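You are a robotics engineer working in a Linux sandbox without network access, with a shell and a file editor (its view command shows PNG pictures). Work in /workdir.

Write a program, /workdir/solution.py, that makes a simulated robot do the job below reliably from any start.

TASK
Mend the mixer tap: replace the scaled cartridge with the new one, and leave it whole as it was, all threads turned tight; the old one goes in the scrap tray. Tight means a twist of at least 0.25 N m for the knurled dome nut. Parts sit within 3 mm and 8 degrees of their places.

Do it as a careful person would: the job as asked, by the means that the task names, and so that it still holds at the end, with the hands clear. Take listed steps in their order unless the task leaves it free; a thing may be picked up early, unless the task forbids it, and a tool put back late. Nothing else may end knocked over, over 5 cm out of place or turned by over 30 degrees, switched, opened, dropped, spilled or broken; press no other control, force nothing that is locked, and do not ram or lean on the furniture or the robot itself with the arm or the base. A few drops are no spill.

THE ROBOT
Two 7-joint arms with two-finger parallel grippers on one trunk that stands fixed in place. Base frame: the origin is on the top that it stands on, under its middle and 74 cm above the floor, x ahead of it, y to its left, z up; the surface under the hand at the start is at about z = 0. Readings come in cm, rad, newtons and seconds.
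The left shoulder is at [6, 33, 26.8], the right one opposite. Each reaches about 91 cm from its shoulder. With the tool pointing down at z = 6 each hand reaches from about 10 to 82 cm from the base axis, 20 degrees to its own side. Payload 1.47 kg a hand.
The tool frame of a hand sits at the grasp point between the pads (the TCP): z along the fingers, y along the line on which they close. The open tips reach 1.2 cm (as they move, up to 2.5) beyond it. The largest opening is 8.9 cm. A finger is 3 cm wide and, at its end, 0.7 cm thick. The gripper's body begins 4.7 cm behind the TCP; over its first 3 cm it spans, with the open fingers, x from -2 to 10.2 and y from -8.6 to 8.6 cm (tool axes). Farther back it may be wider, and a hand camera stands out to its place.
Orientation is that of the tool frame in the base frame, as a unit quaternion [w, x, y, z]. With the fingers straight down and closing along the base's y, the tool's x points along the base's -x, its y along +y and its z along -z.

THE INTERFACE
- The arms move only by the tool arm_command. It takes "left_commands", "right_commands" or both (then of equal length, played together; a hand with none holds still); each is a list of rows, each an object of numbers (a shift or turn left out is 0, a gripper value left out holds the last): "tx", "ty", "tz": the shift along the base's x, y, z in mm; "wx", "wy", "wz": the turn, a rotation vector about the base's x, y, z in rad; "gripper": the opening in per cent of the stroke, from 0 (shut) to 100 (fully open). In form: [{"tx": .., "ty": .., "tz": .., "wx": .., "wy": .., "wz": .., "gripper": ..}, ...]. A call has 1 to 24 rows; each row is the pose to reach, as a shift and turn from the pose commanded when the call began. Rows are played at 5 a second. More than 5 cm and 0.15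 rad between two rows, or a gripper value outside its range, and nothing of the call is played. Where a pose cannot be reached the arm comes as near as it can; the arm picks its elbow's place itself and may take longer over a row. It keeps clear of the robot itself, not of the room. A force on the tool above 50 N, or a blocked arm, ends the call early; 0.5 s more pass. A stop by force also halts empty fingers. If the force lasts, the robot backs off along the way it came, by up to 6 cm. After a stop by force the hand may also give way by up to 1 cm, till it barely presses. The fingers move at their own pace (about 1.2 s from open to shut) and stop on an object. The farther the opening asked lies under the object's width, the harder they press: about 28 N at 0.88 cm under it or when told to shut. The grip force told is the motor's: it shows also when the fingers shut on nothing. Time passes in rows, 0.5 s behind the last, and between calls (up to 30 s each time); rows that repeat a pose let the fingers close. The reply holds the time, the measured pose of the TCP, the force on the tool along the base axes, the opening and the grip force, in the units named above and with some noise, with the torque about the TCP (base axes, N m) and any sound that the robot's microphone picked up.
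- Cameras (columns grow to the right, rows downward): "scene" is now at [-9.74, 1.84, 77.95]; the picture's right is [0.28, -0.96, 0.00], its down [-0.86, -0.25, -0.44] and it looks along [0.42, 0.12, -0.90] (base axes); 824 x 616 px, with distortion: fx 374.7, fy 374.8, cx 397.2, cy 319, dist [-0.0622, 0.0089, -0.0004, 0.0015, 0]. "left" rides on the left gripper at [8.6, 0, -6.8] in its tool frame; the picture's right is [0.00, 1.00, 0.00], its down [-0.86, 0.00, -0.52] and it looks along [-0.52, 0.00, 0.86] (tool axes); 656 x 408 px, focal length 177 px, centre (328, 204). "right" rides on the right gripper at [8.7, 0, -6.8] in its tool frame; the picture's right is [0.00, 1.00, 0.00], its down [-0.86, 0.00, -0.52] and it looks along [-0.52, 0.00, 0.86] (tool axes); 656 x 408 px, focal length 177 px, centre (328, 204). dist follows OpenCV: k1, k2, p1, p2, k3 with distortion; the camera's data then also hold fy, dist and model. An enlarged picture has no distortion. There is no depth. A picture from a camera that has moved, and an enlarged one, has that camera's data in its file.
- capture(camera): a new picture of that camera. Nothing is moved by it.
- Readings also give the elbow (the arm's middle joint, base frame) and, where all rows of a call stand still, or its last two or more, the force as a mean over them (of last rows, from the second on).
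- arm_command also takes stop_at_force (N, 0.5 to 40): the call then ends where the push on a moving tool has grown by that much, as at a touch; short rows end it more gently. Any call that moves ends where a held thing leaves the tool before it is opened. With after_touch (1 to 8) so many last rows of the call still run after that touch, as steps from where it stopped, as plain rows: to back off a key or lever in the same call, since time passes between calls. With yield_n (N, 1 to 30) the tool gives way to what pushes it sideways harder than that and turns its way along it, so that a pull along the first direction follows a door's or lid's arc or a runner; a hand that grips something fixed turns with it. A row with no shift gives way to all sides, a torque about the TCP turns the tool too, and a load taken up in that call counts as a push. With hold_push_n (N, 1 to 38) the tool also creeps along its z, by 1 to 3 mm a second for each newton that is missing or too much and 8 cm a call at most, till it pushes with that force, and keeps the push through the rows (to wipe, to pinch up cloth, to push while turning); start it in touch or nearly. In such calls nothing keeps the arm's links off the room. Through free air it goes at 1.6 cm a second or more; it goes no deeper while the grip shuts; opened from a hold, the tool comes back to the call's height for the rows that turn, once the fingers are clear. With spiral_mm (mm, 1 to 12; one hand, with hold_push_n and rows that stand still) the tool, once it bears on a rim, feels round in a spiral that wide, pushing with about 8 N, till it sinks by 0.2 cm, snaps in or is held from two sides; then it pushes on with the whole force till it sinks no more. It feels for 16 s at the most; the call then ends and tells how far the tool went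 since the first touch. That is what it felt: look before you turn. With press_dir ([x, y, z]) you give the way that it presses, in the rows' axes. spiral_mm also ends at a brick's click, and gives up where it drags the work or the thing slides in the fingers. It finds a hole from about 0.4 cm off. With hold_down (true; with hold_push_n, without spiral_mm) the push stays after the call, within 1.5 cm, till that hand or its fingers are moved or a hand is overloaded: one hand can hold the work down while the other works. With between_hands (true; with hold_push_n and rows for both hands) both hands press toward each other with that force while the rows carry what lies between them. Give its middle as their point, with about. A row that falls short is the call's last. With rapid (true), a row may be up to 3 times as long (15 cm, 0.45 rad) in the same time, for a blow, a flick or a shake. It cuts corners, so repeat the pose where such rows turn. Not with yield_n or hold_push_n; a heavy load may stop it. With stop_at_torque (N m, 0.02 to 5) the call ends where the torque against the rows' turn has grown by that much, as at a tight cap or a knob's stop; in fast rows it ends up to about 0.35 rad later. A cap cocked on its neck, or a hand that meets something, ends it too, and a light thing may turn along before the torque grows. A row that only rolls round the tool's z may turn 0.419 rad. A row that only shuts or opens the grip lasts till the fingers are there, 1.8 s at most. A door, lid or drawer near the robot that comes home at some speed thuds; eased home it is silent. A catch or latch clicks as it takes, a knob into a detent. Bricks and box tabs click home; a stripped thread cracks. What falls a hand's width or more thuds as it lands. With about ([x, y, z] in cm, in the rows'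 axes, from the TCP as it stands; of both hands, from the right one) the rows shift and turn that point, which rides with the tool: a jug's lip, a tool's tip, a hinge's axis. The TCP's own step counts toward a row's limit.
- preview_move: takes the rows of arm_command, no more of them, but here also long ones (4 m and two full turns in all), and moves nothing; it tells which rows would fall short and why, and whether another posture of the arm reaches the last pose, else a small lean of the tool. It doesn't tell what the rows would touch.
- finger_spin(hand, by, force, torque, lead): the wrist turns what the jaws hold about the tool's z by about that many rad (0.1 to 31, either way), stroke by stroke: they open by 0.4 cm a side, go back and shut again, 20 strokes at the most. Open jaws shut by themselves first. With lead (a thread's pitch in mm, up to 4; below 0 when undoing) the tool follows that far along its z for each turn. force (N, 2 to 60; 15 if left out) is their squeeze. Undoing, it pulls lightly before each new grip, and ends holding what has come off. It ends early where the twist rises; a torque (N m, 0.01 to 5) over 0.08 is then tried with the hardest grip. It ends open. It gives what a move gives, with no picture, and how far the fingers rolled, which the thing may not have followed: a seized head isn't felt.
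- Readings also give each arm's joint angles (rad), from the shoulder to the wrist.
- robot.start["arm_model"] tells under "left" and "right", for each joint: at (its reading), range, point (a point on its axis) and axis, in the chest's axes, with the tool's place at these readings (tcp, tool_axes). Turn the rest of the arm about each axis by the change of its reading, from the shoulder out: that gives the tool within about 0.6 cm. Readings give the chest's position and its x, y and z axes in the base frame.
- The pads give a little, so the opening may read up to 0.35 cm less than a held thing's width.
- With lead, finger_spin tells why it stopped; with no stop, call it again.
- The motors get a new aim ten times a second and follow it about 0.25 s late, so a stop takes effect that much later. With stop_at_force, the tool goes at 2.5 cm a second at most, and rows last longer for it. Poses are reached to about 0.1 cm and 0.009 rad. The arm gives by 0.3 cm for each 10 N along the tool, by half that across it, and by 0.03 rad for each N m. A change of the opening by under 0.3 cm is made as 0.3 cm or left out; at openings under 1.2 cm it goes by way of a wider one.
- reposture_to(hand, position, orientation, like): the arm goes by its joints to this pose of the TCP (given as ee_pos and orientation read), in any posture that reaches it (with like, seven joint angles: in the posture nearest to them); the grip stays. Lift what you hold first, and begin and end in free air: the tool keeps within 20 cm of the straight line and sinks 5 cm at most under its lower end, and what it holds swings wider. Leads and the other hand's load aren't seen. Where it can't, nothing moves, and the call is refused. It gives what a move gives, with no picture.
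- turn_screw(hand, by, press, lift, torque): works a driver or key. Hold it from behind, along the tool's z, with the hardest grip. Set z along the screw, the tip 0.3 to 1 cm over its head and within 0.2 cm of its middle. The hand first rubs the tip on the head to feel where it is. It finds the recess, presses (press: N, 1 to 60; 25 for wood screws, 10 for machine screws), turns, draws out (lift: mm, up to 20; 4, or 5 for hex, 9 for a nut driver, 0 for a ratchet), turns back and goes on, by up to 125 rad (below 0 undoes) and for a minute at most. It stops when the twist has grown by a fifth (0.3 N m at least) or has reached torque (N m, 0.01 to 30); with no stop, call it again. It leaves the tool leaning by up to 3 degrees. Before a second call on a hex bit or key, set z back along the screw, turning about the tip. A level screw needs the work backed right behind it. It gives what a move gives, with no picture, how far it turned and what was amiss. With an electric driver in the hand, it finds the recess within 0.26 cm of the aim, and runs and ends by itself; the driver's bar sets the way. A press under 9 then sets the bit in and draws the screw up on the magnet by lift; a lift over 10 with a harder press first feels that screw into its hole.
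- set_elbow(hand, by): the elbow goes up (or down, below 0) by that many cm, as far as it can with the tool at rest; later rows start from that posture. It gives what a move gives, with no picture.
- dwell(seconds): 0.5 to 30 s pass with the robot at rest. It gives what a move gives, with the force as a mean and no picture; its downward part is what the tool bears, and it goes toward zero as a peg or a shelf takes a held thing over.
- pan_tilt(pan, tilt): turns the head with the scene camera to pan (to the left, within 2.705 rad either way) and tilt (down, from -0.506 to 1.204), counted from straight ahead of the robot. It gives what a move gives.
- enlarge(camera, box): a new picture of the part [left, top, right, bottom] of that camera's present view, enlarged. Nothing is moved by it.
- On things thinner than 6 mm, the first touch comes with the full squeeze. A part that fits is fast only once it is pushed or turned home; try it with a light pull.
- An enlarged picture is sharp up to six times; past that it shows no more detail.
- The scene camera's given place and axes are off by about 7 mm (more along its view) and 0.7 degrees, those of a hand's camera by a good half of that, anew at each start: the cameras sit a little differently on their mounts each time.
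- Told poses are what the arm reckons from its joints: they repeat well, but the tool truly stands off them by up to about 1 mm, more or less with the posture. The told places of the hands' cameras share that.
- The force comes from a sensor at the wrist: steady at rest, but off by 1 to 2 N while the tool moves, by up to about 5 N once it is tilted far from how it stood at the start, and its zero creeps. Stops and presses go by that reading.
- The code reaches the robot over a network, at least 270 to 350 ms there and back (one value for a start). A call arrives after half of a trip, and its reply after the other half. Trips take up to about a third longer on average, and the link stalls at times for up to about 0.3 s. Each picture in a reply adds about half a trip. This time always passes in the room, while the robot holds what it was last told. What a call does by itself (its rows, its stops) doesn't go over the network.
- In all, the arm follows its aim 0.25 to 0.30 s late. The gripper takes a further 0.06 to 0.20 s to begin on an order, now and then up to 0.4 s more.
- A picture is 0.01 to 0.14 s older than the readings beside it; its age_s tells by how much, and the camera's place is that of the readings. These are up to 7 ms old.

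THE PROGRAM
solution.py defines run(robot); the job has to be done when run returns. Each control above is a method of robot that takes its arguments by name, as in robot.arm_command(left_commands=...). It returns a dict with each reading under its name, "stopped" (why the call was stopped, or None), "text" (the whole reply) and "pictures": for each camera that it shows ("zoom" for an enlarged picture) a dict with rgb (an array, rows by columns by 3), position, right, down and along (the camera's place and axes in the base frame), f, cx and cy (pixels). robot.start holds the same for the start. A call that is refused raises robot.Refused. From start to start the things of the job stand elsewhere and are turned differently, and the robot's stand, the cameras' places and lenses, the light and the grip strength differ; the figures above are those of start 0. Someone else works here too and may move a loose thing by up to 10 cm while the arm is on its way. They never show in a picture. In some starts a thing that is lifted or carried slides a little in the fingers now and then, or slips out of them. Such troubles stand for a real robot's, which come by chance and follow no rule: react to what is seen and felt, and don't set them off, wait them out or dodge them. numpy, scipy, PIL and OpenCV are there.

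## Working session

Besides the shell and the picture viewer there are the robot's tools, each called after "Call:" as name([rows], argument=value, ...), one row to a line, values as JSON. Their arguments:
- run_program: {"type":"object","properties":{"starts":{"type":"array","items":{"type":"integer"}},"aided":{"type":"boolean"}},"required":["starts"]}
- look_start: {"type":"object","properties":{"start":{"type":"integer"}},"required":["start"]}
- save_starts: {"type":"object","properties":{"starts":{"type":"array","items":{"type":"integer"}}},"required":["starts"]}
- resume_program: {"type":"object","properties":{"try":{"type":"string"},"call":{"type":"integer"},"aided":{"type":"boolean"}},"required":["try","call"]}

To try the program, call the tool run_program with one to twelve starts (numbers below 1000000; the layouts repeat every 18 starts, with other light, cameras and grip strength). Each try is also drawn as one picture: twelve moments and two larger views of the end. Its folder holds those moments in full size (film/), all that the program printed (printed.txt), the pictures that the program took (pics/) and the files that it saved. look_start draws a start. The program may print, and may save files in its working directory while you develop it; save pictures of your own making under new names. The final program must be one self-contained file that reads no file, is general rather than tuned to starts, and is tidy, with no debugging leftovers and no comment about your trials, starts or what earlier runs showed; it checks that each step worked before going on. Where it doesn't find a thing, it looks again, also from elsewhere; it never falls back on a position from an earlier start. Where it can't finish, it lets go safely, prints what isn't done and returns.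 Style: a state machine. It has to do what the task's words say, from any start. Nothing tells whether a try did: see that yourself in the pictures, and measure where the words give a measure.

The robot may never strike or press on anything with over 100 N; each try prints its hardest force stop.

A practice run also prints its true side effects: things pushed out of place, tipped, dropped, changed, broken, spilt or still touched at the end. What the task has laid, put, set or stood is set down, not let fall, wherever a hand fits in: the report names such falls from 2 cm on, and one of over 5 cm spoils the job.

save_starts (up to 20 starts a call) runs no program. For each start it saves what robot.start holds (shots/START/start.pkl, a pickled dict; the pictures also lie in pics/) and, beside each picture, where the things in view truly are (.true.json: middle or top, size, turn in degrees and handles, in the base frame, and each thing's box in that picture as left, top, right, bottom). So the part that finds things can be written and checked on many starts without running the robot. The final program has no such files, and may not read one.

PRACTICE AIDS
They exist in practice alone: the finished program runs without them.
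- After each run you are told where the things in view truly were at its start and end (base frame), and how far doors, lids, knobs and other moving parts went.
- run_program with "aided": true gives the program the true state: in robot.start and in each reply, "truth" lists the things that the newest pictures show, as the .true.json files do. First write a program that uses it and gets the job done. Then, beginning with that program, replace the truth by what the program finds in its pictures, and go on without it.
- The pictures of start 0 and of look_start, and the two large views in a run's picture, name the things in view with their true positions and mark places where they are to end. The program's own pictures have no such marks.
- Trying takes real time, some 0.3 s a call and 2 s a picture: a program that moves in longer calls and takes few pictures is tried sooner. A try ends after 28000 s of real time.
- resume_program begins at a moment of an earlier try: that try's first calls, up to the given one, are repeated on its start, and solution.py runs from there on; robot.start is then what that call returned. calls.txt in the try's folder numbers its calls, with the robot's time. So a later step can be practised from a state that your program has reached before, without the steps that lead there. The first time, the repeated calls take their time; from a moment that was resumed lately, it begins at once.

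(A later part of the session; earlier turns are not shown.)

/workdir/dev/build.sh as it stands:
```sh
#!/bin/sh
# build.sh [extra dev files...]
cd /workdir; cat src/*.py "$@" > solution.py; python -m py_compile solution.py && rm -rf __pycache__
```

```bash
cd /workdir; cat dev/hooks.py
```

```text
# ---- dev hooks
import pickle, traceback, time
np.set_printoptions(precision=2, suppress=True, linewidth=190, legacy='1.25')
LOG, TRUTH, NOW, CAP = [], {}, [0.0], [1500]
TN = {'lever': 'tap lever', 'nut': 'knurled dome nut', 'old': 'scaled cartridge', 'new': 'new cartridge', 'tray': 'scrap tray', 'leaflet': 'leaflet'}
def say(*a): print(f"[{len(LOG)} t{NOW[0]:.0f}]", *a)
def packed(r):
    return {**r, 'pictures': {k: {**p, 'rgb': cv2.imencode('.png', p['rgb'])[1]} for k, p in r['pictures'].items()}}
def note(r):
    NOW[0] = r.get('t', NOW[0])
    if r['pictures']:
        TRUTH.clear(); TRUTH.update({t['name']: t for t in r.get('truth', [])})
def off(name, P):
    t = TRUTH.get(TN.get(name))
    if P is None: return ''
    txt = f"at {place_of(P)} yaw {np.degrees(yaw_of(P)):.0f} tilt {np.degrees(tilt_of(P)):.0f}"
    if t is None: return txt
    c = carry(P, SHAPES[name].corners); mid = (c.min(0) + c.max(0)) / 2 if t.get('tilt', 0) > 3 else carry(P, SHAPES[name].middle)
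    d = np.r_[mid[:2] - t['centre'][:2], c[:, 2].min() - t['foot_top_z'][0]]
    dy = np.degrees(wrapped(yaw_of(P) - np.radians(t['yaw']), PERIOD.get(name, np.pi)))
    return txt + f" | err {d} {dy:.0f}deg truetilt {t.get('tilt')}" + (' BAD' if np.abs(d).max() > 0.3 and name != 'leaflet' else '')
def wrap(cls, name, after=None, before=None):
    old = getattr(cls, name)
    def new(s, *a, **k):
        if before: before(s, *a, **k)
        r = old(s, *a, **k)
        if after: after(r, s, *a, **k)
        return r
    setattr(cls, name, new)
def after_call(r, s, name, **a):
    LOG.append((name, a, packed(r))); note(r)
    if NOW[0] > CAP[0]: raise RuntimeError('dev time cap')
    heard = [l for l in r['text'].splitlines() if l.startswith('heard')]
    side = a.get('hand') or ('left' if 'left_commands' in a else 'right')
    if name == 'preview_move' and 'fall short' in r['text']: say('   preview:', r['text'].splitlines()[0][:170])
    elif r.get('stopped') or heard:
        say('   ', name, side, 'stopped:', r.get('stopped'), heard, 'p', r.get(side + '_ee_pos'), 'F', r.get(side + '_ft_force'), 'w', r.get(side + '_grip_width'))
wrap(Link, 'call', after_call)
SEEN = []
def record(kind):
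    def f(s, *a):
        SEEN.append((kind, len(LOG), [x.side if isinstance(x, Arm) else x for x in a], dict(s.room.poses), {x.side: (x.held, x.hold and tuple(x.hold)) for x in s.room.arms}, dict(s.corrections), list(s.link.pictures)))
    return f
for _n in ('examine', 'measure_load', 'seek'): wrap(Eyes, _n, before=record(_n))
wrap(Eyes, 'examine', lambda r, s, n, c, g: say(f"  examine {n} {c} merit {r.merit:.2f}", off(n, r.pose)))
wrap(Eyes, 'seek', lambda r, s, n, g: say(f"  seek {n} merit {r.merit:.2f}"))
wrap(Eyes, 'measure_load', lambda r, s, a: say(f"  load {a.held} seen {r}", off(a.held, a.load_pose)))
wrap(Hands, 'look_round', lambda r, s, n, p, sc: say(f"  look_round {n} near {p} merit {r.merit:.2f}", off(n, r.pose)))
SWARMS = []
def keep_swarm(r, s, name, searches, place):
    say(f"  swarm {name} n{len(searches)} merit {s.merit:.2f} {np.array(s.terms)}", off(name, s.pose))
    SWARMS.append((len(LOG), name, place, TRUTH.get(TN[name]), s.pose, s.merit, [({k: cv2.imencode('.png', v)[1] if k == 'rgb' else v for k, v in vars(x.view).items() if k not in ('colours', 'gradients')}, cv2.imencode('.png', np.uint8(255 * x.open))[1]) for x in searches]))
wrap(Swarm, '__init__', keep_swarm)
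wrap(Hands, 'shove', lambda r, s, a, n: say(f" {a.side} shoved {n}: {r}"))
wrap(Hands, 'park', before=lambda s, a, **k: say(f"  park {a.held} stance", (lambda p: p is not None and round(np.degrees(tilt_of(p))))(stance(a.held, a.hold))))
wrap(Eyes, 'shows_mat', lambda r, s, *a: r or say("  NO MAT"))
wrap(Eyes, 'calibrate', lambda r, s, side, sh, shots: say(f"  calibrated {side} {len(shots)} tap {place_of(r)} {np.degrees(yaw_of(r)):.1f}", TRUTH.get(TN['nut'], {}).get('centre'), TRUTH.get(TN['lever'], {}).get('yaw'), place_of(s.corrections[side]), np.degrees(rotvec_of(s.corrections[side]))))
wrap(Hands, 'close_on', lambda r, s, a, n, g: say(f" {a.side} took {n} lean {np.degrees(lean_of(a.pose)):.0f} roll {a.roll(a.pose):.1f} w {a.opening} square {g.square}"))
wrap(Hands, 'lower', lambda r, s, a, p, f: say(f"  lowered {a.held} to {place_of(p)} left {r:.2f}"))
wrap(Hands, 'press', lambda r, s, a, e: say(f"  pressed to {place_of(a.pose)}"))
wrap(Strokes, 'roll', lambda r, s, g, step, **k: s.arm.held and say(f"   stroke done {s.done:.2f} of {s.first:.1f}..{s.last:.1f} turned {s.turned:.2f} M {s.arm.reading('moment')} F {s.arm.force} j {s.arm.reading('joint angles')[2::2]}"))
for _n in [*STEPS, 'take_stock', 'withdraw']: wrap(Job, _n, before=lambda s, _n=_n: say('==', _n, f'cpu {time.process_time():.0f}'))
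def run(robot):
    LOG.append(('start', {}, packed(robot.start))); note(robot.start)
    try: main(robot)
    except Exception as e: open('trace.txt', 'w').write(traceback.format_exc()); print('CRASH', repr(e)[:150], traceback.extract_tb(e.__traceback__)[-1][1:3])
    finally:
        say('END', f'cpu {time.process_time():.0f}'); pickle.dump(LOG, open('log.pkl', 'wb')); pickle.dump(SEEN, open('seen.pkl', 'wb')); pickle.dump(SWARMS, open('swarms.pkl', 'wb')); print('.' + ' ' * 1500 + '.')
def main(robot): Job(robot).run()
```

```bash
cd /workdir; dev/build.sh dev/hooks.py dev/x23.py; wc -l solution.py
```

```text
2391 solution.py
```

Call:
run_program(starts=[1,2,3,4,6,8,9,11,12,13,16,17], aided=true)

```text
start 1: the program ran to its end; ended at 435 s after 234 calls; force stops 0; side effects: mx nut is still touched; picture: runs/034_start1/film.png
truly, at the start (base frame, cm): new cartridge middle [21.1, 26.3, 3.3], turned -143.0 degrees; knurled dome nut middle [33.9, 22.6, 10.9], turned -45.0 degrees; tap lever middle [31.5, 20.2, 14.1], turned -45.0 degrees; scrap top [20.8, 10.5, 0.4], turned -53.0 degrees; leaflet middle [52.7, 6.1, 13.3], turned -130.0 degrees; scrap tray middle [20.8, 10.5, 1.5], turned -53.0 degrees
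truly, at the end (base frame, cm): knurled dome nut middle [25.2, -7.3, 19.5], turned 11.0 degrees; tap lever middle [45.9, 34.9, 1.7], turned -87.0 degrees; scaled cartridge middle [33.9, 22.6, 11.0], turned -45.0 degrees; scrap top [20.8, 10.5, 0.4], turned -53.0 degrees; scrap tray middle [20.8, 10.5, 1.5], turned -53.0 degrees; leaflet middle [52.7, 6.1, 13.3], turned -130.0 degrees
 hand): the arm was blocked (forearm on something outside); the commanded pose is now the measured one [] p [25.3, -8.53, 15.84] F [1.0, 0.2, -2.0] w 5.28
[229 t422] Setback a move was stopped: stopped in row 3 (right hand): the arm was blocked (forearm on something outside); the commanded pose is now the measured one
[229 t422] == take_stock cpu 55
[231 t424]   park nut stance 90
[232 t424]    preview: right hand would fall short: row 17 (row 17: the arm would meet the other arm; short by 1.9 cm and 0.052 rad; another posture of the arm reaches the last pose)
[232 t424] Setback there is no way to bring the dome nut to its place
[232 t424] == take_stock cpu 59
[234 t430]   park nut stance 90
[235 t430]    preview: right hand would fall short: row 18 (row 18: the arm would meet the other arm; short by 2.7 cm and 0.07 rad; another posture of the arm reaches the last pose)
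[235 t430] Setback there is no way to bring the dome nut to its place
[235 t430] FAILED nut
[235 t430] END cpu 64
.                                                                                                                                                                                                                                                                                                                                                                                                                                                                                                                                                                                                                                                                                                                                                                                                                                                                                                                                                                                                                                                                                                                                                                                                                                                                                                                                                                                                                                                                                                                                                            .

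start 2: the program ran to its end; ended at 658 s after 376 calls; force stops 0; side effects: mx worn is still touched; mx worn was dropped, not set down; picture: runs/034_start2/film.png
truly, at the start (base frame, cm): new cartridge middle [11.0, 1.2, 3.3], turned 122.0 degrees; knurled dome nut middle [18.0, 15.0, 10.9], turned 0.0 degrees; tap lever middle [18.0, 11.5, 14.1], turned 0.0 degrees; scrap top [18.8, -15.9, 0.4], turned -118.0 degrees; leaflet middle [49.8, 3.4, 13.3], turned -103.0 degrees; scrap tray middle [18.8, -15.9, 1.5], turned -118.0 degrees
truly, at the end (base frame, cm): new cartridge middle [10.9, 0.8, 3.3], turned 131.0 degrees; knurled dome nut middle [29.9, -1.0, 1.3], turned -86.0 degrees; tap lever middle [34.0, 15.0, 1.7], turned -30.0 degrees; scaled cartridge middle [6.2, 3.3, 3.4], turned -53.0 degrees; scrap top [18.8, -15.9, 0.4], turned -118.0 degrees; scrap tray middle [18.8, -15.9, 1.5], turned -118.0 degrees
uetilt 44 BAD
[235 t378]   look_round old near [7.5 3.5 2. ] merit 0.56 at [8.31 3.95 1.06] yaw -139 tilt 42 | err [0.45 0.35 0.5 ] -87deg truetilt 44 BAD
[268 t434]   calibrated left 8 tap [18.05 15.   -0.  ] -0.3 [29.9, -1.0, 1.3] -30.0 [ 0.6   0.13 -0.59] [ 0.01 -0.2   0.46]
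[275 t451]  right shoved old: False
[282 t469]  left shoved old: False
[289 t487] Setback the scaled cartridge lies where no hand can get at it
[289 t487] == take_stock cpu 72
[303 t509]  right shoved old: False
[310 t526]  left shoved old: False
[317 t544] Setback the scaled cartridge lies where no hand can get at it
[317 t544] == take_stock cpu 90
[331 t566]  right shoved old: False
[338 t583]  left shoved old: False
[345 t601] Setback the scaled cartridge lies where no hand can get at it
[345 t601] == take_stock cpu 108
[359 t623]  right shoved old: False
[366 t641]  left shoved old: False
[373 t658] Setback the scaled cartridge lies where no hand can get at it
[373 t658] FAILED old
[373 t658] END cpu 126
.                                                                                                                                                                                                                                                                                                                                                                                                                                                                                                                                                                                                                                                                                                                                                                                                                                                                                                                                                                                                                                                                                                                                                                                                                                                                                                                                                                                                                                                                                                                                                            .

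start 3: the program ran to its end; ended at 928 s after 604 calls; force stops 0; side effects: mx worn is still touched; picture: runs/034_start3/film.png
truly, at the start (base frame, cm): new cartridge middle [15.7, 23.6, 3.3], turned -70.0 degrees; knurled dome nut middle [23.0, 15.0, 10.9], turned 0.0 degrees; tap lever middle [23.0, 11.5, 14.1], turned 0.0 degrees; scrap top [29.2, -13.9, 0.4], turned -87.0 degrees; leaflet middle [53.1, 4.7, 13.3], turned -69.0 degrees; scrap tray middle [29.2, -13.9, 1.5], turned -87.0 degrees
truly, at the end (base frame, cm): new cartridge middle [15.7, 23.6, 3.3], turned -70.0 degrees; knurled dome nut middle [44.0, -25.0, 1.3], turned 16.0 degrees; tap lever middle [34.1, 0.9, 1.7], turned -15.0 degrees; scaled cartridge middle [41.0, -4.9, 1.8], turned 17.0 degrees; scrap top [29.1, -21.2, 0.4], turned -82.0 degrees; leaflet middle [53.1, 4.7, 13.3], turned -69.0 degrees; scrap tray middle [29.1, -21.2, 1.5], turned -82.0 degrees
1 BAD
[595 t917]     arm_command right stopped: stopped in row 3 (right hand): the force on the tool changed by as much as was asked; the commanded pose now lies on the row's line, as far along as the tool got [] p [40.77, -4.23, 3.59] F [0.7, 0.9, 0.7] w 3.52
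[595 t917]   lowered old to [40.73 -4.16  1.73] left 0.93
[595 t917] Setback something is in the way of the scaled cartridge
[595 t917] == take_stock cpu 124
[597 t919]   park old stance 90
[602 t923]   load old seen False at [40.74 -4.2   9.26] yaw -167 tilt 90 | err [-0.67  3.73  1.83] -3deg truetilt 90 BAD
[605 t928]     arm_command right stopped: stopped in row 3 (right hand): the force on the tool changed by as much as was asked; the commanded pose now lies on the row's line, as far along as the tool got [] p [40.79, -4.28, 3.57] F [0.5, 0.5, 1.1] w 3.52
[605 t928]   lowered old to [40.74 -4.16  1.73] left 0.91
[605 t928] Setback something is in the way of the scaled cartridge
[605 t928] FAILED old
[605 t928] END cpu 125
.                                                                                                                                                                                                                                                                                                                                                                                                                                                                                                                                                                                                                                                                                                                                                                                                                                                                                                                                                                                                                                                                                                                                                                                                                                                                                                                                                                                                                                                                                                                                                            .

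start 4: the program ran to its end; ended at 2102 s after 1044 calls; force stops 0; side effects: none; picture: runs/034_start4/film.png
truly, at the start (base frame, cm): new cartridge middle [18.6, 25.5, 3.3], turned -87.0 degrees; knurled dome nut middle [33.9, 22.6, 10.9], turned -45.0 degrees; tap lever middle [31.5, 20.2, 14.1], turned -45.0 degrees; scrap top [17.7, -7.7, 0.4], turned -137.0 degrees; leaflet middle [50.4, 11.0, 13.3], turned -129.0 degrees
truly, at the end (base frame, cm): new cartridge middle [18.1, 27.7, 3.3], turned -108.0 degrees; knurled dome nut middle [33.9, 22.6, 10.9], turned -45.0 degrees; tap lever middle [10.2, 25.2, 1.7], turned -54.0 degrees; scaled cartridge middle [33.9, 22.6, 11.0], turned -45.0 degrees; scrap top [17.7, -7.7, 0.4], turned -137.0 degrees; scrap tray middle [17.7, -7.7, 1.5], turned -137.0 degrees
[0.24 0.18 0.02] -1deg truetilt 0
[998 t1994]   seek lever merit 0.66
[1003 t2014]   examine lever left merit 0.60 at [13.05 27.1   0.02] yaw -54 tilt 0 | err [ 0.1  -0.11  0.01] 0deg truetilt 0
[1027 t2069]  left shoved lever: True
[1031 t2069]   examine lever left merit 0.19 at [35.11 16.06  3.59] yaw 55 tilt 175 | err [22.01 -7.11  0.89] 109deg truetilt 0 BAD
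[1032 t2069]   examine lever left merit 0.11 at [43.86 25.87  2.72] yaw 169 tilt 175 | err [32.98 -2.79  0.04] -137deg truetilt 0 BAD
[1033 t2069]   examine lever left merit 0.14 at [24.14 20.2   0.87] yaw 118 tilt 1 | err [16.93 -3.42  0.85] 172deg truetilt 0 BAD
[1034 t2069]   examine lever scene merit 0.71 at [13.23 27.34  0.03] yaw -55 tilt 0 | err [0.23 0.2  0.02] -1deg truetilt 0
[1034 t2069]   seek lever merit 0.71
[1039 t2089]   examine lever left merit 0.60 at [13.04 27.14  0.02] yaw -54 tilt 0 | err [ 0.09 -0.07  0.01] 0deg truetilt 0
CRASH RuntimeError('dev time cap') (2301, 'after_call')
[1045 t2102] END cpu 527
.                                                                                                                                                                                                                                                                                                                                                                                                                                                                                                                                                                                                                                                                                                                                                                                                                                                                                                                                                                                                                                                                                                                                                                                                                                                                                                                                                                                                                                                                                                                                                            .

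start 6: the program ran to its end; ended at 539 s after 323 calls; force stops 0; side effects: mx nut was dropped, not set down; picture: runs/034_start6/film.png
truly, at the start (base frame, cm): new cartridge middle [30.7, -1.2, 3.3], turned 9.0 degrees; knurled dome nut middle [19.8, -8.5, 10.9], turned 45.0 degrees; tap lever middle [22.2, -10.9, 14.1], turned 45.0 degrees; scrap top [49.8, -26.6, 0.4], turned -67.0 degrees; leaflet middle [48.1, 4.2, 13.3], turned -50.0 degrees; scrap tray middle [49.8, -26.6, 1.5], turned -67.0 degrees
truly, at the end (base frame, cm): new cartridge middle [32.4, 2.6, 3.3], turned 21.0 degrees; knurled dome nut middle [43.8, -30.5, 1.3], turned -80.0 degrees; tap lever middle [34.0, -31.0, 1.7], turned -86.0 degrees; scaled cartridge middle [19.8, -8.5, 11.0], turned 45.0 degrees; scrap top [52.6, -25.2, 0.4], turned -54.0 degrees; scrap tray middle [52.6, -25.2, 1.5], turned -54.0 degrees; leaflet middle [48.3, 4.3, 13.3], turned -50.0 degrees
h as was asked; the commanded pose now lies on the row's line, as far along as the tool got [] p [44.38, -31.37, 4.05] F [-0.2, 0.3, 0.0] w 7.07
[301 t501] Setback the fingers missed the dome nut
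[301 t501] == take_stock cpu 53
[308 t512]   examine leaflet right merit 0.73 at [48.03  4.26  0.43] yaw -50 tilt 1 | err [-0.11  0.13  0.21] -0deg truetilt 0
[311 t512]   examine nut right merit 0.79 at [ 43.62 -30.53   2.59] yaw -0 tilt 179 | err [-0.18 -0.04  0.01] -0deg truetilt 180
[311 t512]   seek nut merit 0.79
[316 t524]   examine nut right merit 0.89 at [ 43.76 -30.41   2.74] yaw -0 tilt 178 | err [-0.05  0.07  0.14] 0deg truetilt 180
[322 t536]     arm_command right stopped: stopped in row 5 (right hand): the force on the tool changed by as much as was asked; the commanded pose now lies on the row's line, as far along as the tool got [] p [44.88, -32.19, 4.14] F [-0.3, 0.5, 1.1] w 7.07
[324 t538] Setback the fingers missed the dome nut
[324 t538] FAILED nut
[324 t538] END cpu 57
.                                                                                                                                                                                                                                                                                                                                                                                                                                                                                                                                                                                                                                                                                                                                                                                                                                                                                                                                                                                                                                                                                                                                                                                                                                                                                                                                                                                                                                                                                                                                                            .

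start 8: the program ran to its end; ended at 215 s after 114 calls; force stops 0; side effects: none; picture: runs/034_start8/film.png
truly, at the start (base frame, cm): new cartridge middle [23.6, 12.4, 3.3], turned -132.0 degrees; knurled dome nut middle [33.9, 22.6, 10.9], turned -45.0 degrees; tap lever middle [31.5, 20.2, 14.1], turned -45.0 degrees; scrap top [25.1, -2.2, 0.4], turned -51.0 degrees; leaflet middle [60.5, 14.3, 13.3], turned -116.0 degrees; scrap tray middle [25.1, -2.2, 1.5], turned -51.0 degrees
truly, at the end (base frame, cm): new cartridge middle [23.6, 12.4, 3.3], turned -132.0 degrees; knurled dome nut middle [33.9, 22.6, 11.5], turned 94.0 degrees; tap lever middle [46.0, 35.1, 1.7], turned -87.0 degrees; scaled cartridge middle [33.9, 22.7, 11.0], turned -45.0 degrees; scrap top [25.1, -2.2, 0.4], turned -51.0 degrees; leaflet middle [60.5, 14.3, 13.3], turned -116.0 degrees; scrap tray middle [25.1, -2.2, 1.5], turned -51.0 degrees
topped in row 4 (left hand): the force on the tool changed by as much as was asked; the commanded pose now lies on the row's line, as far along as the tool got [] p [33.97, 22.56, 12.62] F [0.4, -3.0, -1.4] w 5.28
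[102 t187]    stroke done 2.40 of -2.6..2.4 turned 22.40 M [-0.22  0.06 -0.03] F [-1.4 -7.4  1.1] j [0.47 0.29 2.27]
[105 t192]     arm_command left stopped: stopped in row 3 (left hand): the force on the tool changed by as much as was asked; the commanded pose now lies on the row's line, as far along as the tool got [] p [33.94, 22.57, 12.76] F [0.2, -2.8, -0.7] w 5.28
[110 t204]    stroke done 2.40 of -2.6..2.4 turned 27.40 M [-0.08  0.12 -0.01] F [-0.7 -6.1  0.8] j [0.48 0.29 2.27]
[114 t212]     arm_command left stopped: stopped in row 10 (left hand): the held thing left the tool; the commanded pose is now the measured one [] p [33.88, 22.77, 16.67] F [0.4, 0.3, -0.5] w 2.96
CRASH Setback('the dome nut slipped out of the fingers') (1569, 'check')
[115 t215] END cpu 18
.                                                                                                                                                                                                                                                                                                                                                                                                                                                                                                                                                                                                                                                                                                                                                                                                                                                                                                                                                                                                                                                                                                                                                                                                                                                                                                                                                                                                                                                                                                                                                            .

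start 9: the program ran to its end; ended at 484 s after 299 calls; force stops 0; side effects: mx nut is still touched; picture: runs/034_start9/film.png
truly, at the start (base frame, cm): new cartridge middle [46.5, -27.2, 3.3], turned -11.0 degrees; knurled dome nut middle [34.0, -22.6, 10.9], turned 45.0 degrees; tap lever middle [36.4, -25.1, 14.1], turned 45.0 degrees; scrap top [47.4, -52.1, 0.4], turned -56.0 degrees; leaflet middle [50.9, 5.7, 13.3], turned -37.0 degrees
truly, at the end (base frame, cm): new cartridge middle [46.5, -27.2, 3.3], turned -11.0 degrees; knurled dome nut middle [33.9, -22.6, 11.5], turned 142.0 degrees; tap lever middle [23.2, -8.3, 1.0], turned 91.0 degrees; scaled cartridge middle [34.0, -22.7, 11.0], turned 45.0 degrees; scrap top [47.4, -52.1, 0.4], turned -56.0 degrees; leaflet middle [51.1, 6.0, 13.3], turned -38.0 degrees; scrap tray middle [47.4, -52.1, 1.5], turned -56.0 degrees
 yaw 45 tilt 0 | err [-0.08 -0.13  0.04] 0deg truetilt 0
[288 t468]  right took nut lean 0 roll -0.1 w 5.28 square True
[289 t470]     arm_command right stopped: stopped in row 3 (right hand): the force on the tool changed by as much as was asked; the commanded pose now lies on the row's line, as far along as the tool got [] p [33.89, -22.7, 12.83] F [0.1, 0.2, 0.3] w 5.28
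[289 t470] Setback the dome nut does not come off
[289 t470] == take_stock cpu 53
[296 t476]   examine nut right merit 0.80 at [ 33.92 -22.71  10.22] yaw 45 tilt 0 | err [-0.08 -0.11  0.02] 0deg truetilt 0
[299 t483]  right took nut lean 0 roll -0.1 w 5.28 square True
[300 t484]     arm_command right stopped: stopped in row 3 (right hand): the force on the tool changed by as much as was asked; the commanded pose now lies on the row's line, as far along as the tool got [] p [33.92, -22.72, 12.8] F [-0.2, -0.1, 0.2] w 5.28
[300 t484] Setback the dome nut does not come off
[300 t484] FAILED nut
[300 t484] END cpu 54
.                                                                                                                                                                                                                                                                                                                                                                                                                                                                                                                                                                                                                                                                                                                                                                                                                                                                                                                                                                                                                                                                                                                                                                                                                                                                                                                                                                                                                                                                                                                                                            .

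start 11: the program ran to its end; ended at 319 s after 182 calls; force stops 0; side effects: mx nut on the floor; picture: runs/034_start11/film.png
truly, at the start (base frame, cm): new cartridge middle [48.5, -52.0, 3.3], turned -138.0 degrees; knurled dome nut middle [34.0, -22.6, 10.9], turned 45.0 degrees; tap lever middle [36.4, -25.1, 14.1], turned 45.0 degrees; scrap top [55.0, -33.9, 0.4], turned -28.0 degrees; leaflet middle [49.9, -0.1, 13.3], turned -47.0 degrees; scrap tray middle [55.0, -33.9, 1.5], turned -28.0 degrees
truly, at the end (base frame, cm): new cartridge middle [48.5, -52.0, 3.3], turned -138.0 degrees; knurled dome nut middle [-5.1, -89.8, -72.7], turned -34.0 degrees; tap lever middle [24.0, -8.9, 1.7], turned 84.0 degrees; scaled cartridge middle [34.0, -22.6, 11.0], turned 45.0 degrees; scrap tray middle [55.0, -33.9, 1.5], turned -28.0 degrees; leaflet middle [49.9, -0.1, 13.3], turned -47.0 degrees
2.57  10.61] yaw 44 tilt 41 | err [-1.29 -1.22 -0.72] 0deg truetilt 50 BAD
[164 t278]   swarm nut n3 merit 0.69 [0.26 0.32 0.77] at [ 34.03 -21.95  12.38] yaw 15 tilt 49 | err [-0.02 -0.19  0.81] 0deg truetilt 50 BAD
[165 t278]   examine nut right merit 0.88 at [ 34.06 -21.95  12.39] yaw 17 tilt 49 | err [-0.01 -0.18  0.82] -0deg truetilt 50 BAD
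[165 t278]   look_round nut near [ 33.08 -22.09  11.91] merit 0.98 at [ 34.06 -21.95  12.39] yaw 17 tilt 49 | err [-0.01 -0.18  0.82] -0deg truetilt 50 BAD
[172 t299]  right took nut lean 49 roll 0.4 w 5.27 square True
[174 t302] RECOVERED nut
[179 t312]     arm_command right stopped: None ['heard: thud'] p [32.87, -26.13, 20.93] F [-0.1, 0.3, -0.2] w 5.64
[180 t313]     arm_command right stopped: None ['heard: thud'] p [32.87, -26.12, 20.93] F [0.1, 0.3, -0.3] w 5.64
[183 t318] DROP nut [-3.31 -1.67 18.37] -> [-75.23 -19.66 -72.7 ] (180, [-74.0, -71.4], -79)
CRASH RuntimeError('off the table or hidden') (2370, 'drop')
[183 t318] END cpu 35
.                                                                                                                                                                                                                                                                                                                                                                                                                                                                                                                                                                                                                                                                                                                                                                                                                                                                                                                                                                                                                                                                                                                                                                                                                                                                                                                                                                                                                                                                                                                                                            .

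start 12: the program ran to its end; ended at 1390 s after 817 calls; force stops 0; side effects: mx worn was dropped, not set down; mx nut was dropped, not set down; picture: runs/034_start12/film.png
truly, at the start (base frame, cm): new cartridge middle [27.8, -19.1, 3.3], turned 55.0 degrees; knurled dome nut middle [23.0, -5.0, 10.9], turned 0.0 degrees; tap lever middle [23.0, -8.5, 14.1], turned 0.0 degrees; scrap top [20.8, -38.7, 0.4], turned -105.0 degrees; leaflet middle [49.8, 0.8, 13.3], turned -92.0 degrees; scrap tray middle [20.8, -38.7, 1.5], turned -105.0 degrees
truly, at the end (base frame, cm): new cartridge middle [27.8, -19.1, 3.3], turned 55.0 degrees; knurled dome nut middle [37.9, -33.0, 1.3], turned -11.0 degrees; tap lever middle [26.1, 14.7, 1.7], turned -9.0 degrees; scaled cartridge middle [18.4, -9.0, 2.9], turned -45.0 degrees; scrap top [20.8, -38.7, 0.4], turned -105.0 degrees; scrap tray middle [20.8, -38.7, 1.5], turned -105.0 degrees
cene merit 0.37 at [18.02 -9.61  2.73] yaw 132 tilt 90 | err [1.66 1.14 0.6 ] -3deg truetilt 90 BAD
[702 t1174]   seek old merit 0.45
[707 t1190]   examine old right merit 0.74 at [20.74 -6.8   2.84] yaw -44 tilt 89 | err [0.43 0.32 0.81] 1deg truetilt 90 BAD
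[720 t1215]  right shoved old: False
[727 t1228]  left shoved old: False
[734 t1242] Setback the scaled cartridge lies where no hand can get at it
[734 t1242] == take_stock cpu 161
[748 t1264]  right shoved old: False
[755 t1277]  left shoved old: False
[762 t1290] Setback the scaled cartridge lies where no hand can get at it
[762 t1290] == take_stock cpu 169
[776 t1314]  right shoved old: False
[783 t1327]  left shoved old: False
[790 t1341] Setback the scaled cartridge lies where no hand can get at it
[790 t1341] == take_stock cpu 177
[804 t1363]  right shoved old: False
[811 t1376]  left shoved old: False
[818 t1390] Setback the scaled cartridge lies where no hand can get at it
[818 t1390] FAILED old
[818 t1390] END cpu 185
.                                                                                                                                                                                                                                                                                                                                                                                                                                                                                                                                                                                                                                                                                                                                                                                                                                                                                                                                                                                                                                                                                                                                                                                                                                                                                                                                                                                                                                                                                                                                                            .

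start 13: the program ran to its end; ended at 2104 s after 1270 calls; force stops 0; side effects: mx worn was dropped, not set down; mx nut was dropped, not set down; picture: runs/034_start13/film.png
truly, at the start (base frame, cm): new cartridge middle [20.2, -29.8, 3.3], turned -167.0 degrees; knurled dome nut middle [19.8, -8.5, 10.9], turned 45.0 degrees; tap lever middle [22.2, -10.9, 14.1], turned 45.0 degrees; scrap top [36.3, -39.7, 0.4], turned -79.0 degrees; leaflet middle [36.8, 6.1, 13.3], turned -25.0 degrees; scrap tray middle [36.3, -39.7, 1.5], turned -79.0 degrees
truly, at the end (base frame, cm): new cartridge middle [20.2, -29.8, 3.3], turned -167.0 degrees; knurled dome nut middle [38.0, -11.0, 1.3], turned 174.0 degrees; tap lever middle [42.0, -21.0, 1.7], turned -72.0 degrees; scaled cartridge middle [37.8, -5.9, 1.7], turned -85.0 degrees; scrap top [36.3, -39.7, 0.4], turned -79.0 degrees; leaflet middle [38.2, 7.8, 13.3], turned -30.0 degrees; scrap tray middle [36.3, -39.7, 1.5], turned -79.0 degrees
0.22  0.93] -1deg truetilt 90 BAD
[1237 t2036]   examine old left merit 0.63 at [34.42 -6.27  1.75] yaw 94 tilt 88 | err [-0.21 -0.22  0.92] -1deg truetilt 90 BAD
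[1237 t2036]   seek old merit 0.64
[1243 t2053]   examine old right merit 0.75 at [34.76 -6.14  1.44] yaw 90 tilt 85 | err [ 0.09 -0.08  0.62] -5deg truetilt 90 BAD
[1262 t2090]  right shoved old: True
[1266 t2090]   examine old right merit 0.49 at [34.64 -6.11  1.74] yaw 95 tilt 90 | err [ 0.03 -0.07  0.81] 0deg truetilt 90 BAD
[1267 t2090]   examine old left merit 0.61 at [34.45 -6.27  1.72] yaw 94 tilt 88 | err [-0.18 -0.22  0.89] -1deg truetilt 90 BAD
[1268 t2090]   examine old left merit 0.69 at [34.38 -6.26  1.78] yaw 94 tilt 89 | err [-0.24 -0.21  0.95] -1deg truetilt 90 BAD
[1269 t2090]   examine old left merit 0.67 at [34.41 -6.27  1.76] yaw 94 tilt 88 | err [-0.22 -0.22  0.93] -1deg truetilt 90 BAD
[1269 t2090]   seek old merit 0.69
CRASH RuntimeError('dev time cap') (2301, 'after_call')
[1271 t2103] END cpu 271
.                                                                                                                                                                                                                                                                                                                                                                                                                                                                                                                                                                                                                                                                                                                                                                                                                                                                                                                                                                                                                                                                                                                                                                                                                                                                                                                                                                                                                                                                                                                                                            .

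start 16: the program ran to its end; ended at 508 s after 303 calls; force stops 0; side effects: mx lever is still touched; picture: runs/034_start16/film.png
truly, at the start (base frame, cm): new cartridge middle [3.1, 14.3, 3.3], turned 132.0 degrees; knurled dome nut middle [26.9, 15.6, 10.9], turned -45.0 degrees; tap lever middle [24.4, 13.1, 14.1], turned -45.0 degrees; scrap top [12.5, -4.6, 0.4], turned -130.0 degrees; leaflet middle [52.8, 0.1, 13.3], turned -150.0 degrees; scrap tray middle [12.5, -4.6, 1.5], turned -130.0 degrees
truly, at the end (base frame, cm): new cartridge middle [3.1, 14.3, 3.3], turned 132.0 degrees; knurled dome nut middle [26.9, 15.6, 10.9], turned -45.0 degrees; tap lever middle [20.0, 25.1, 15.2], turned -43.0 degrees; scaled cartridge middle [26.9, 15.6, 11.0], turned -45.0 degrees; scrap top [12.5, -4.6, 0.4], turned -130.0 degrees; scrap tray middle [12.5, -4.6, 1.5], turned -130.0 degrees; leaflet middle [52.9, 0.0, 13.3], turned -149.0 degrees
14, 15, 16, 17, 18, 19, 20, 21, 22, 23, 24 (row 5: the arm would meet the robot's body; short by 2.3 cm an
[300 t500]    preview: right hand would fall short: row 7, 8, 9, 10, 11, 12, 13, 14, 15, 16, 17, 18, 19, 20, 21, 22, 23, 24 (row 7: the arm would meet the robot's body; short by 5.5 cm and 0.07
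[301 t500]    preview: right hand would fall short: row 14, 15, 16, 17, 18, 19, 20, 21, 22, 23, 24 (row 14: the arm would meet the robot's body; short by 1.2 cm and 0.017 rad; no clear posture 
[302 t500]    preview: right hand would fall short: row 22, 23, 24 (row 22: the arm would meet the robot's body; short by 5.2 cm and 0.0 rad; no clear posture reaches the last pose from here; i
[303 t500]    preview: right hand would fall short: row 22, 23, 24 (row 22: the arm would meet the robot's body; short by 1.7 cm and 0.0 rad; no clear posture reaches the last pose from here; i
[303 t500] Setback there is no way to bring the lever to its place
[303 t500] FAILED lever
[303 t500] END cpu 121
.                                                                                                                                                                                                                                                                                                                                                                                                                                                                                                                                                                                                                                                                                                                                                                                                                                                                                                                                                                                                                                                                                                                                                                                                                                                                                                                                                                                                                                                                                                                                                            .

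start 17: the program ran to its end; ended at 424 s after 268 calls; force stops 0; side effects: mx lever is still touched; picture: runs/034_start17/film.png
truly, at the start (base frame, cm): new cartridge middle [22.4, -5.2, 3.3], turned -21.0 degrees; knurled dome nut middle [18.0, 10.0, 10.9], turned 0.0 degrees; tap lever middle [18.0, 6.5, 14.1], turned 0.0 degrees; scrap top [23.5, -18.8, 0.4], turned -57.0 degrees; leaflet middle [49.2, 2.0, 13.3], turned -94.0 degrees; scrap tray middle [23.5, -18.8, 1.5], turned -57.0 degrees
truly, at the end (base frame, cm): new cartridge middle [22.4, -5.2, 3.3], turned -21.0 degrees; knurled dome nut middle [18.0, 10.0, 10.9], turned 0.0 degrees; tap lever middle [31.9, 27.3, 3.4], turned 105.0 degrees; scaled cartridge middle [18.0, 10.0, 10.9], turned 0.0 degrees; scrap top [23.5, -18.8, 0.4], turned -57.0 degrees; leaflet middle [49.2, 2.0, 13.3], turned -94.0 degrees
 reach
[255 t404] == take_stock cpu 107
[256 t406]   park lever stance 21
[257 t406]    preview: left hand would fall short: row 2, 3, 4, 5, 6, 7, 8, 9, 10, 11, 12, 13, 14, 15, 16, 17, 18, 19, 20, 21, 22, 23, 24 (row 2: the arm would meet the robot's body; short by 1
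[258 t406]    preview: left hand would fall short: row 2, 3, 4, 5, 6, 7, 8, 9, 10, 11, 12, 13, 14, 15, 16, 17, 18, 19, 20, 21, 22, 23, 24 (row 2: the arm would meet the robot's body; short by 2
[266 t419]   load lever seen True at [29.98 29.82  9.51] yaw -54 tilt 87 | err [ 0.15 -0.19  0.13] -131deg truetilt 89
[269 t424]     arm_command left stopped: stopped in row 1 (left hand): the force on the tool changed by as much as was asked; the commanded pose now lies on the row's line, as far along as the tool got [] p [33.16, 25.69, 4.58] F [2.3, 3.9, 6.6] w 0.85
[269 t424]   lowered lever to [29.82 30.03  2.75] left 1.42
[269 t424] Setback something is in the way of the lever
[269 t424] FAILED lever
[269 t424] END cpu 109
.                                                                                                                                                                                                                                                                                                                                                                                                                                                                                                                                                                                                                                                                                                                                                                                                                                                                                                                                                                                                                                                                                                                                                                                                                                                                                                                                                                                                                                                                                                                                                            .
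```

```bash
cd /workdir; cat dev/pr.sh; for s in 1 2 3 4 6 8 9 11 12 13 16 17; do echo "=== $s"; grep -E 'DROP|FAILED|RECOVERED|CRASH|NATURAL|first' runs/034_start$s/printed.txt | cut -c1-170; done
```

```text
#!/bin/sh
# pr.sh RUNDIR [grep pattern]
grep -v '^$' /workdir/runs/$1/printed.txt | sed -e 's/stopped in row \([0-9]*\) ([a-z]* hand): /row \1: /' -e 's/the force on the tool changed by as much as was asked.*tool got/TOUCH/' -e 's/; the commanded pose is now the measured one//' -e 's/arm_command //' -e 's/ \[\] / /' | grep -E "${2:-.}" | cut -c1-200
=== 1
[42 t68] first 1
[126 t227] DROP nut [-3.63 -3.89 17.19] -> [-14.95  -3.78   1.31] (180, [0.0, 2.6], 160)
[235 t430] FAILED nut
=== 2
[42 t67] first 2
[153 t254] DROP old [ 0.24  0.23 14.3 ] -> [-11.97 -11.78   3.4 ] (45, [-0.6, 7.5], -51)
[373 t658] FAILED old
=== 3
[43 t66] first 1
[127 t212] DROP nut [ 2.52 -0.09 18.54] -> [ 9.22 -0.88  1.7 ] (162, [-0.6, 4.1], -144)
[243 t395] RECOVERED nut
[253 t411] DROP nut [ 0.13  0.06 18.57] -> [ 0.03 -0.03 11.5 ] (0, [10.2, 12.8], -27)
[299 t473] RECOVERED nut
[309 t485] DROP nut [ 1.07 -0.72 15.96] -> None None
[431 t676] RECOVERED nut
[462 t719] DROP old [ 1.96  1.32 14.52] -> [14.31 18.2   3.3 ] (0, [0.0, 6.5], 59)
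[509 t790] RECOVERED old
[520 t806] DROP old [-0.41  1.5  12.46] -> [-0.47  1.47 14.  ] (0, [10.7, 17.2], 7)
[605 t928] FAILED old
=== 4
[49 t72] first 0
[65 t103] DROP lever [-0.01 -1.99 17.96] -> [-18.76 -14.9    1.7 ] (0, [0.0, 3.4], -9)
CRASH RuntimeError('dev time cap') (2301, 'after_call')
=== 6
[39 t65] first 1
[123 t222] DROP nut [ 4.29 -2.1  18.06] -> [ 16.29 -12.19   1.3 ] (0, [0.0, 2.6], -104)
[169 t292] RECOVERED nut
[178 t306] DROP nut [ 1.6  -3.63 18.13] -> [16.86 -9.78  1.3 ] (0, [0.0, 2.6], 61)
[225 t377] RECOVERED nut
[233 t390] DROP nut [-2.91  0.01 17.74] -> [  1.32 -32.58   1.3 ] (180, [0.0, 2.6], -125)
[324 t538] FAILED nut
=== 8
[40 t71] first 2
CRASH Setback('the dome nut slipped out of the fingers') (1569, 'check')
=== 9
[42 t65] first 1
[129 t222] DROP nut [ 1.77  1.92 15.69] -> [18.85 19.95  1.3 ] (180, [0.0, 2.6], -52)
[235 t395] RECOVERED nut
[244 t410] DROP nut [-0.18 -0.48 18.27] -> [ 0.15  0.03 11.5 ] (0, [10.2, 12.8], 96)
[300 t484] FAILED nut
=== 11
[45 t67] first 1
[130 t226] DROP nut [ 1.08  0.99 17.38] -> [ 1.26  1.   13.3 ] (50, [9.6, 16.9], -25)
[174 t302] RECOVERED nut
[183 t318] DROP nut [-3.31 -1.67 18.37] -> [-75.23 -19.66 -72.7 ] (180, [-74.0, -71.4], -79)
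CRASH RuntimeError('off the table or hidden') (2370, 'drop')
=== 12
[41 t67] first 1
[126 t224] DROP nut [ 0.05  4.99 16.47] -> [-0.46 20.02  2.4 ] (139, [-0.8, 5.5], 109)
[387 t678] RECOVERED nut
[398 t695] DROP nut [-2.58  2.83 17.75] -> None None
[564 t980] RECOVERED nut
[574 t997] DROP nut [-2.13 -3.32 15.96] -> [-11.25 -12.88   1.3 ] (0, [0.0, 2.6], 63)
[622 t1070] RECOVERED nut
[652 t1113] DROP old [ 0.41  4.28 13.07] -> [0.95 8.22 3.3 ] (0, [0.0, 6.5], -22)
[681 t1155] RECOVERED old
[689 t1166] DROP old [-2.59 -1.85 13.35] -> [-4.65 -3.98  2.9 ] (90, [0.3, 5.6], -45)
[818 t1390] FAILED old
=== 13
[43 t65] first 1
[127 t217] DROP nut [-0.84  0.44 16.15] -> [-9.61  7.3   1.31] (180, [0.0, 2.6], 130)
[437 t735] RECOVERED nut
[448 t753] DROP nut [-0.58  5.25 18.51] -> None None
[681 t1140] RECOVERED nut
[691 t1157] DROP nut [ 1.39  1.95 17.71] -> [ 0.69 20.2   1.31] (180, [0.0, 2.6], 129)
[793 t1314] RECOVERED nut
[824 t1358] DROP old [ 1.98 -1.97 12.98] -> [ 9.86 -2.82  1.71] (90, [-0.9, 4.4], 133)
[897 t1475] RECOVERED old
[907 t1493] DROP old [ 0.78 -3.24 14.16] -> [ 14.71 -10.97   1.71] (90, [-0.9, 4.4], -128)
CRASH RuntimeError('dev time cap') (2301, 'after_call')
=== 16
[44 t69] first 0
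[61 t96] DROP lever [-0.01  0.   16.91] -> [ 7.6  -8.36  2.1 ] (166, [-0.9, 5.1], 13)
[158 t247] RECOVERED lever
[167 t261] DROP lever [ 0.66 -1.19 16.42] -> [13.25 -3.55  1.3 ] (176, [-0.8, 3.4], -3)
[303 t500] FAILED lever
=== 17
[41 t69] first 0
[59 t100] DROP lever [-3.48 -0.02 16.35] -> [-17.6    6.85   1.7 ] (0, [0.0, 3.4], 136)
[171 t251] RECOVERED lever
[181 t270] DROP lever [-3.01  0.6  15.82] -> [-28.4    1.34   1.6 ] (90, [-0.8, 4.0], -56)
[269 t424] FAILED lever
```

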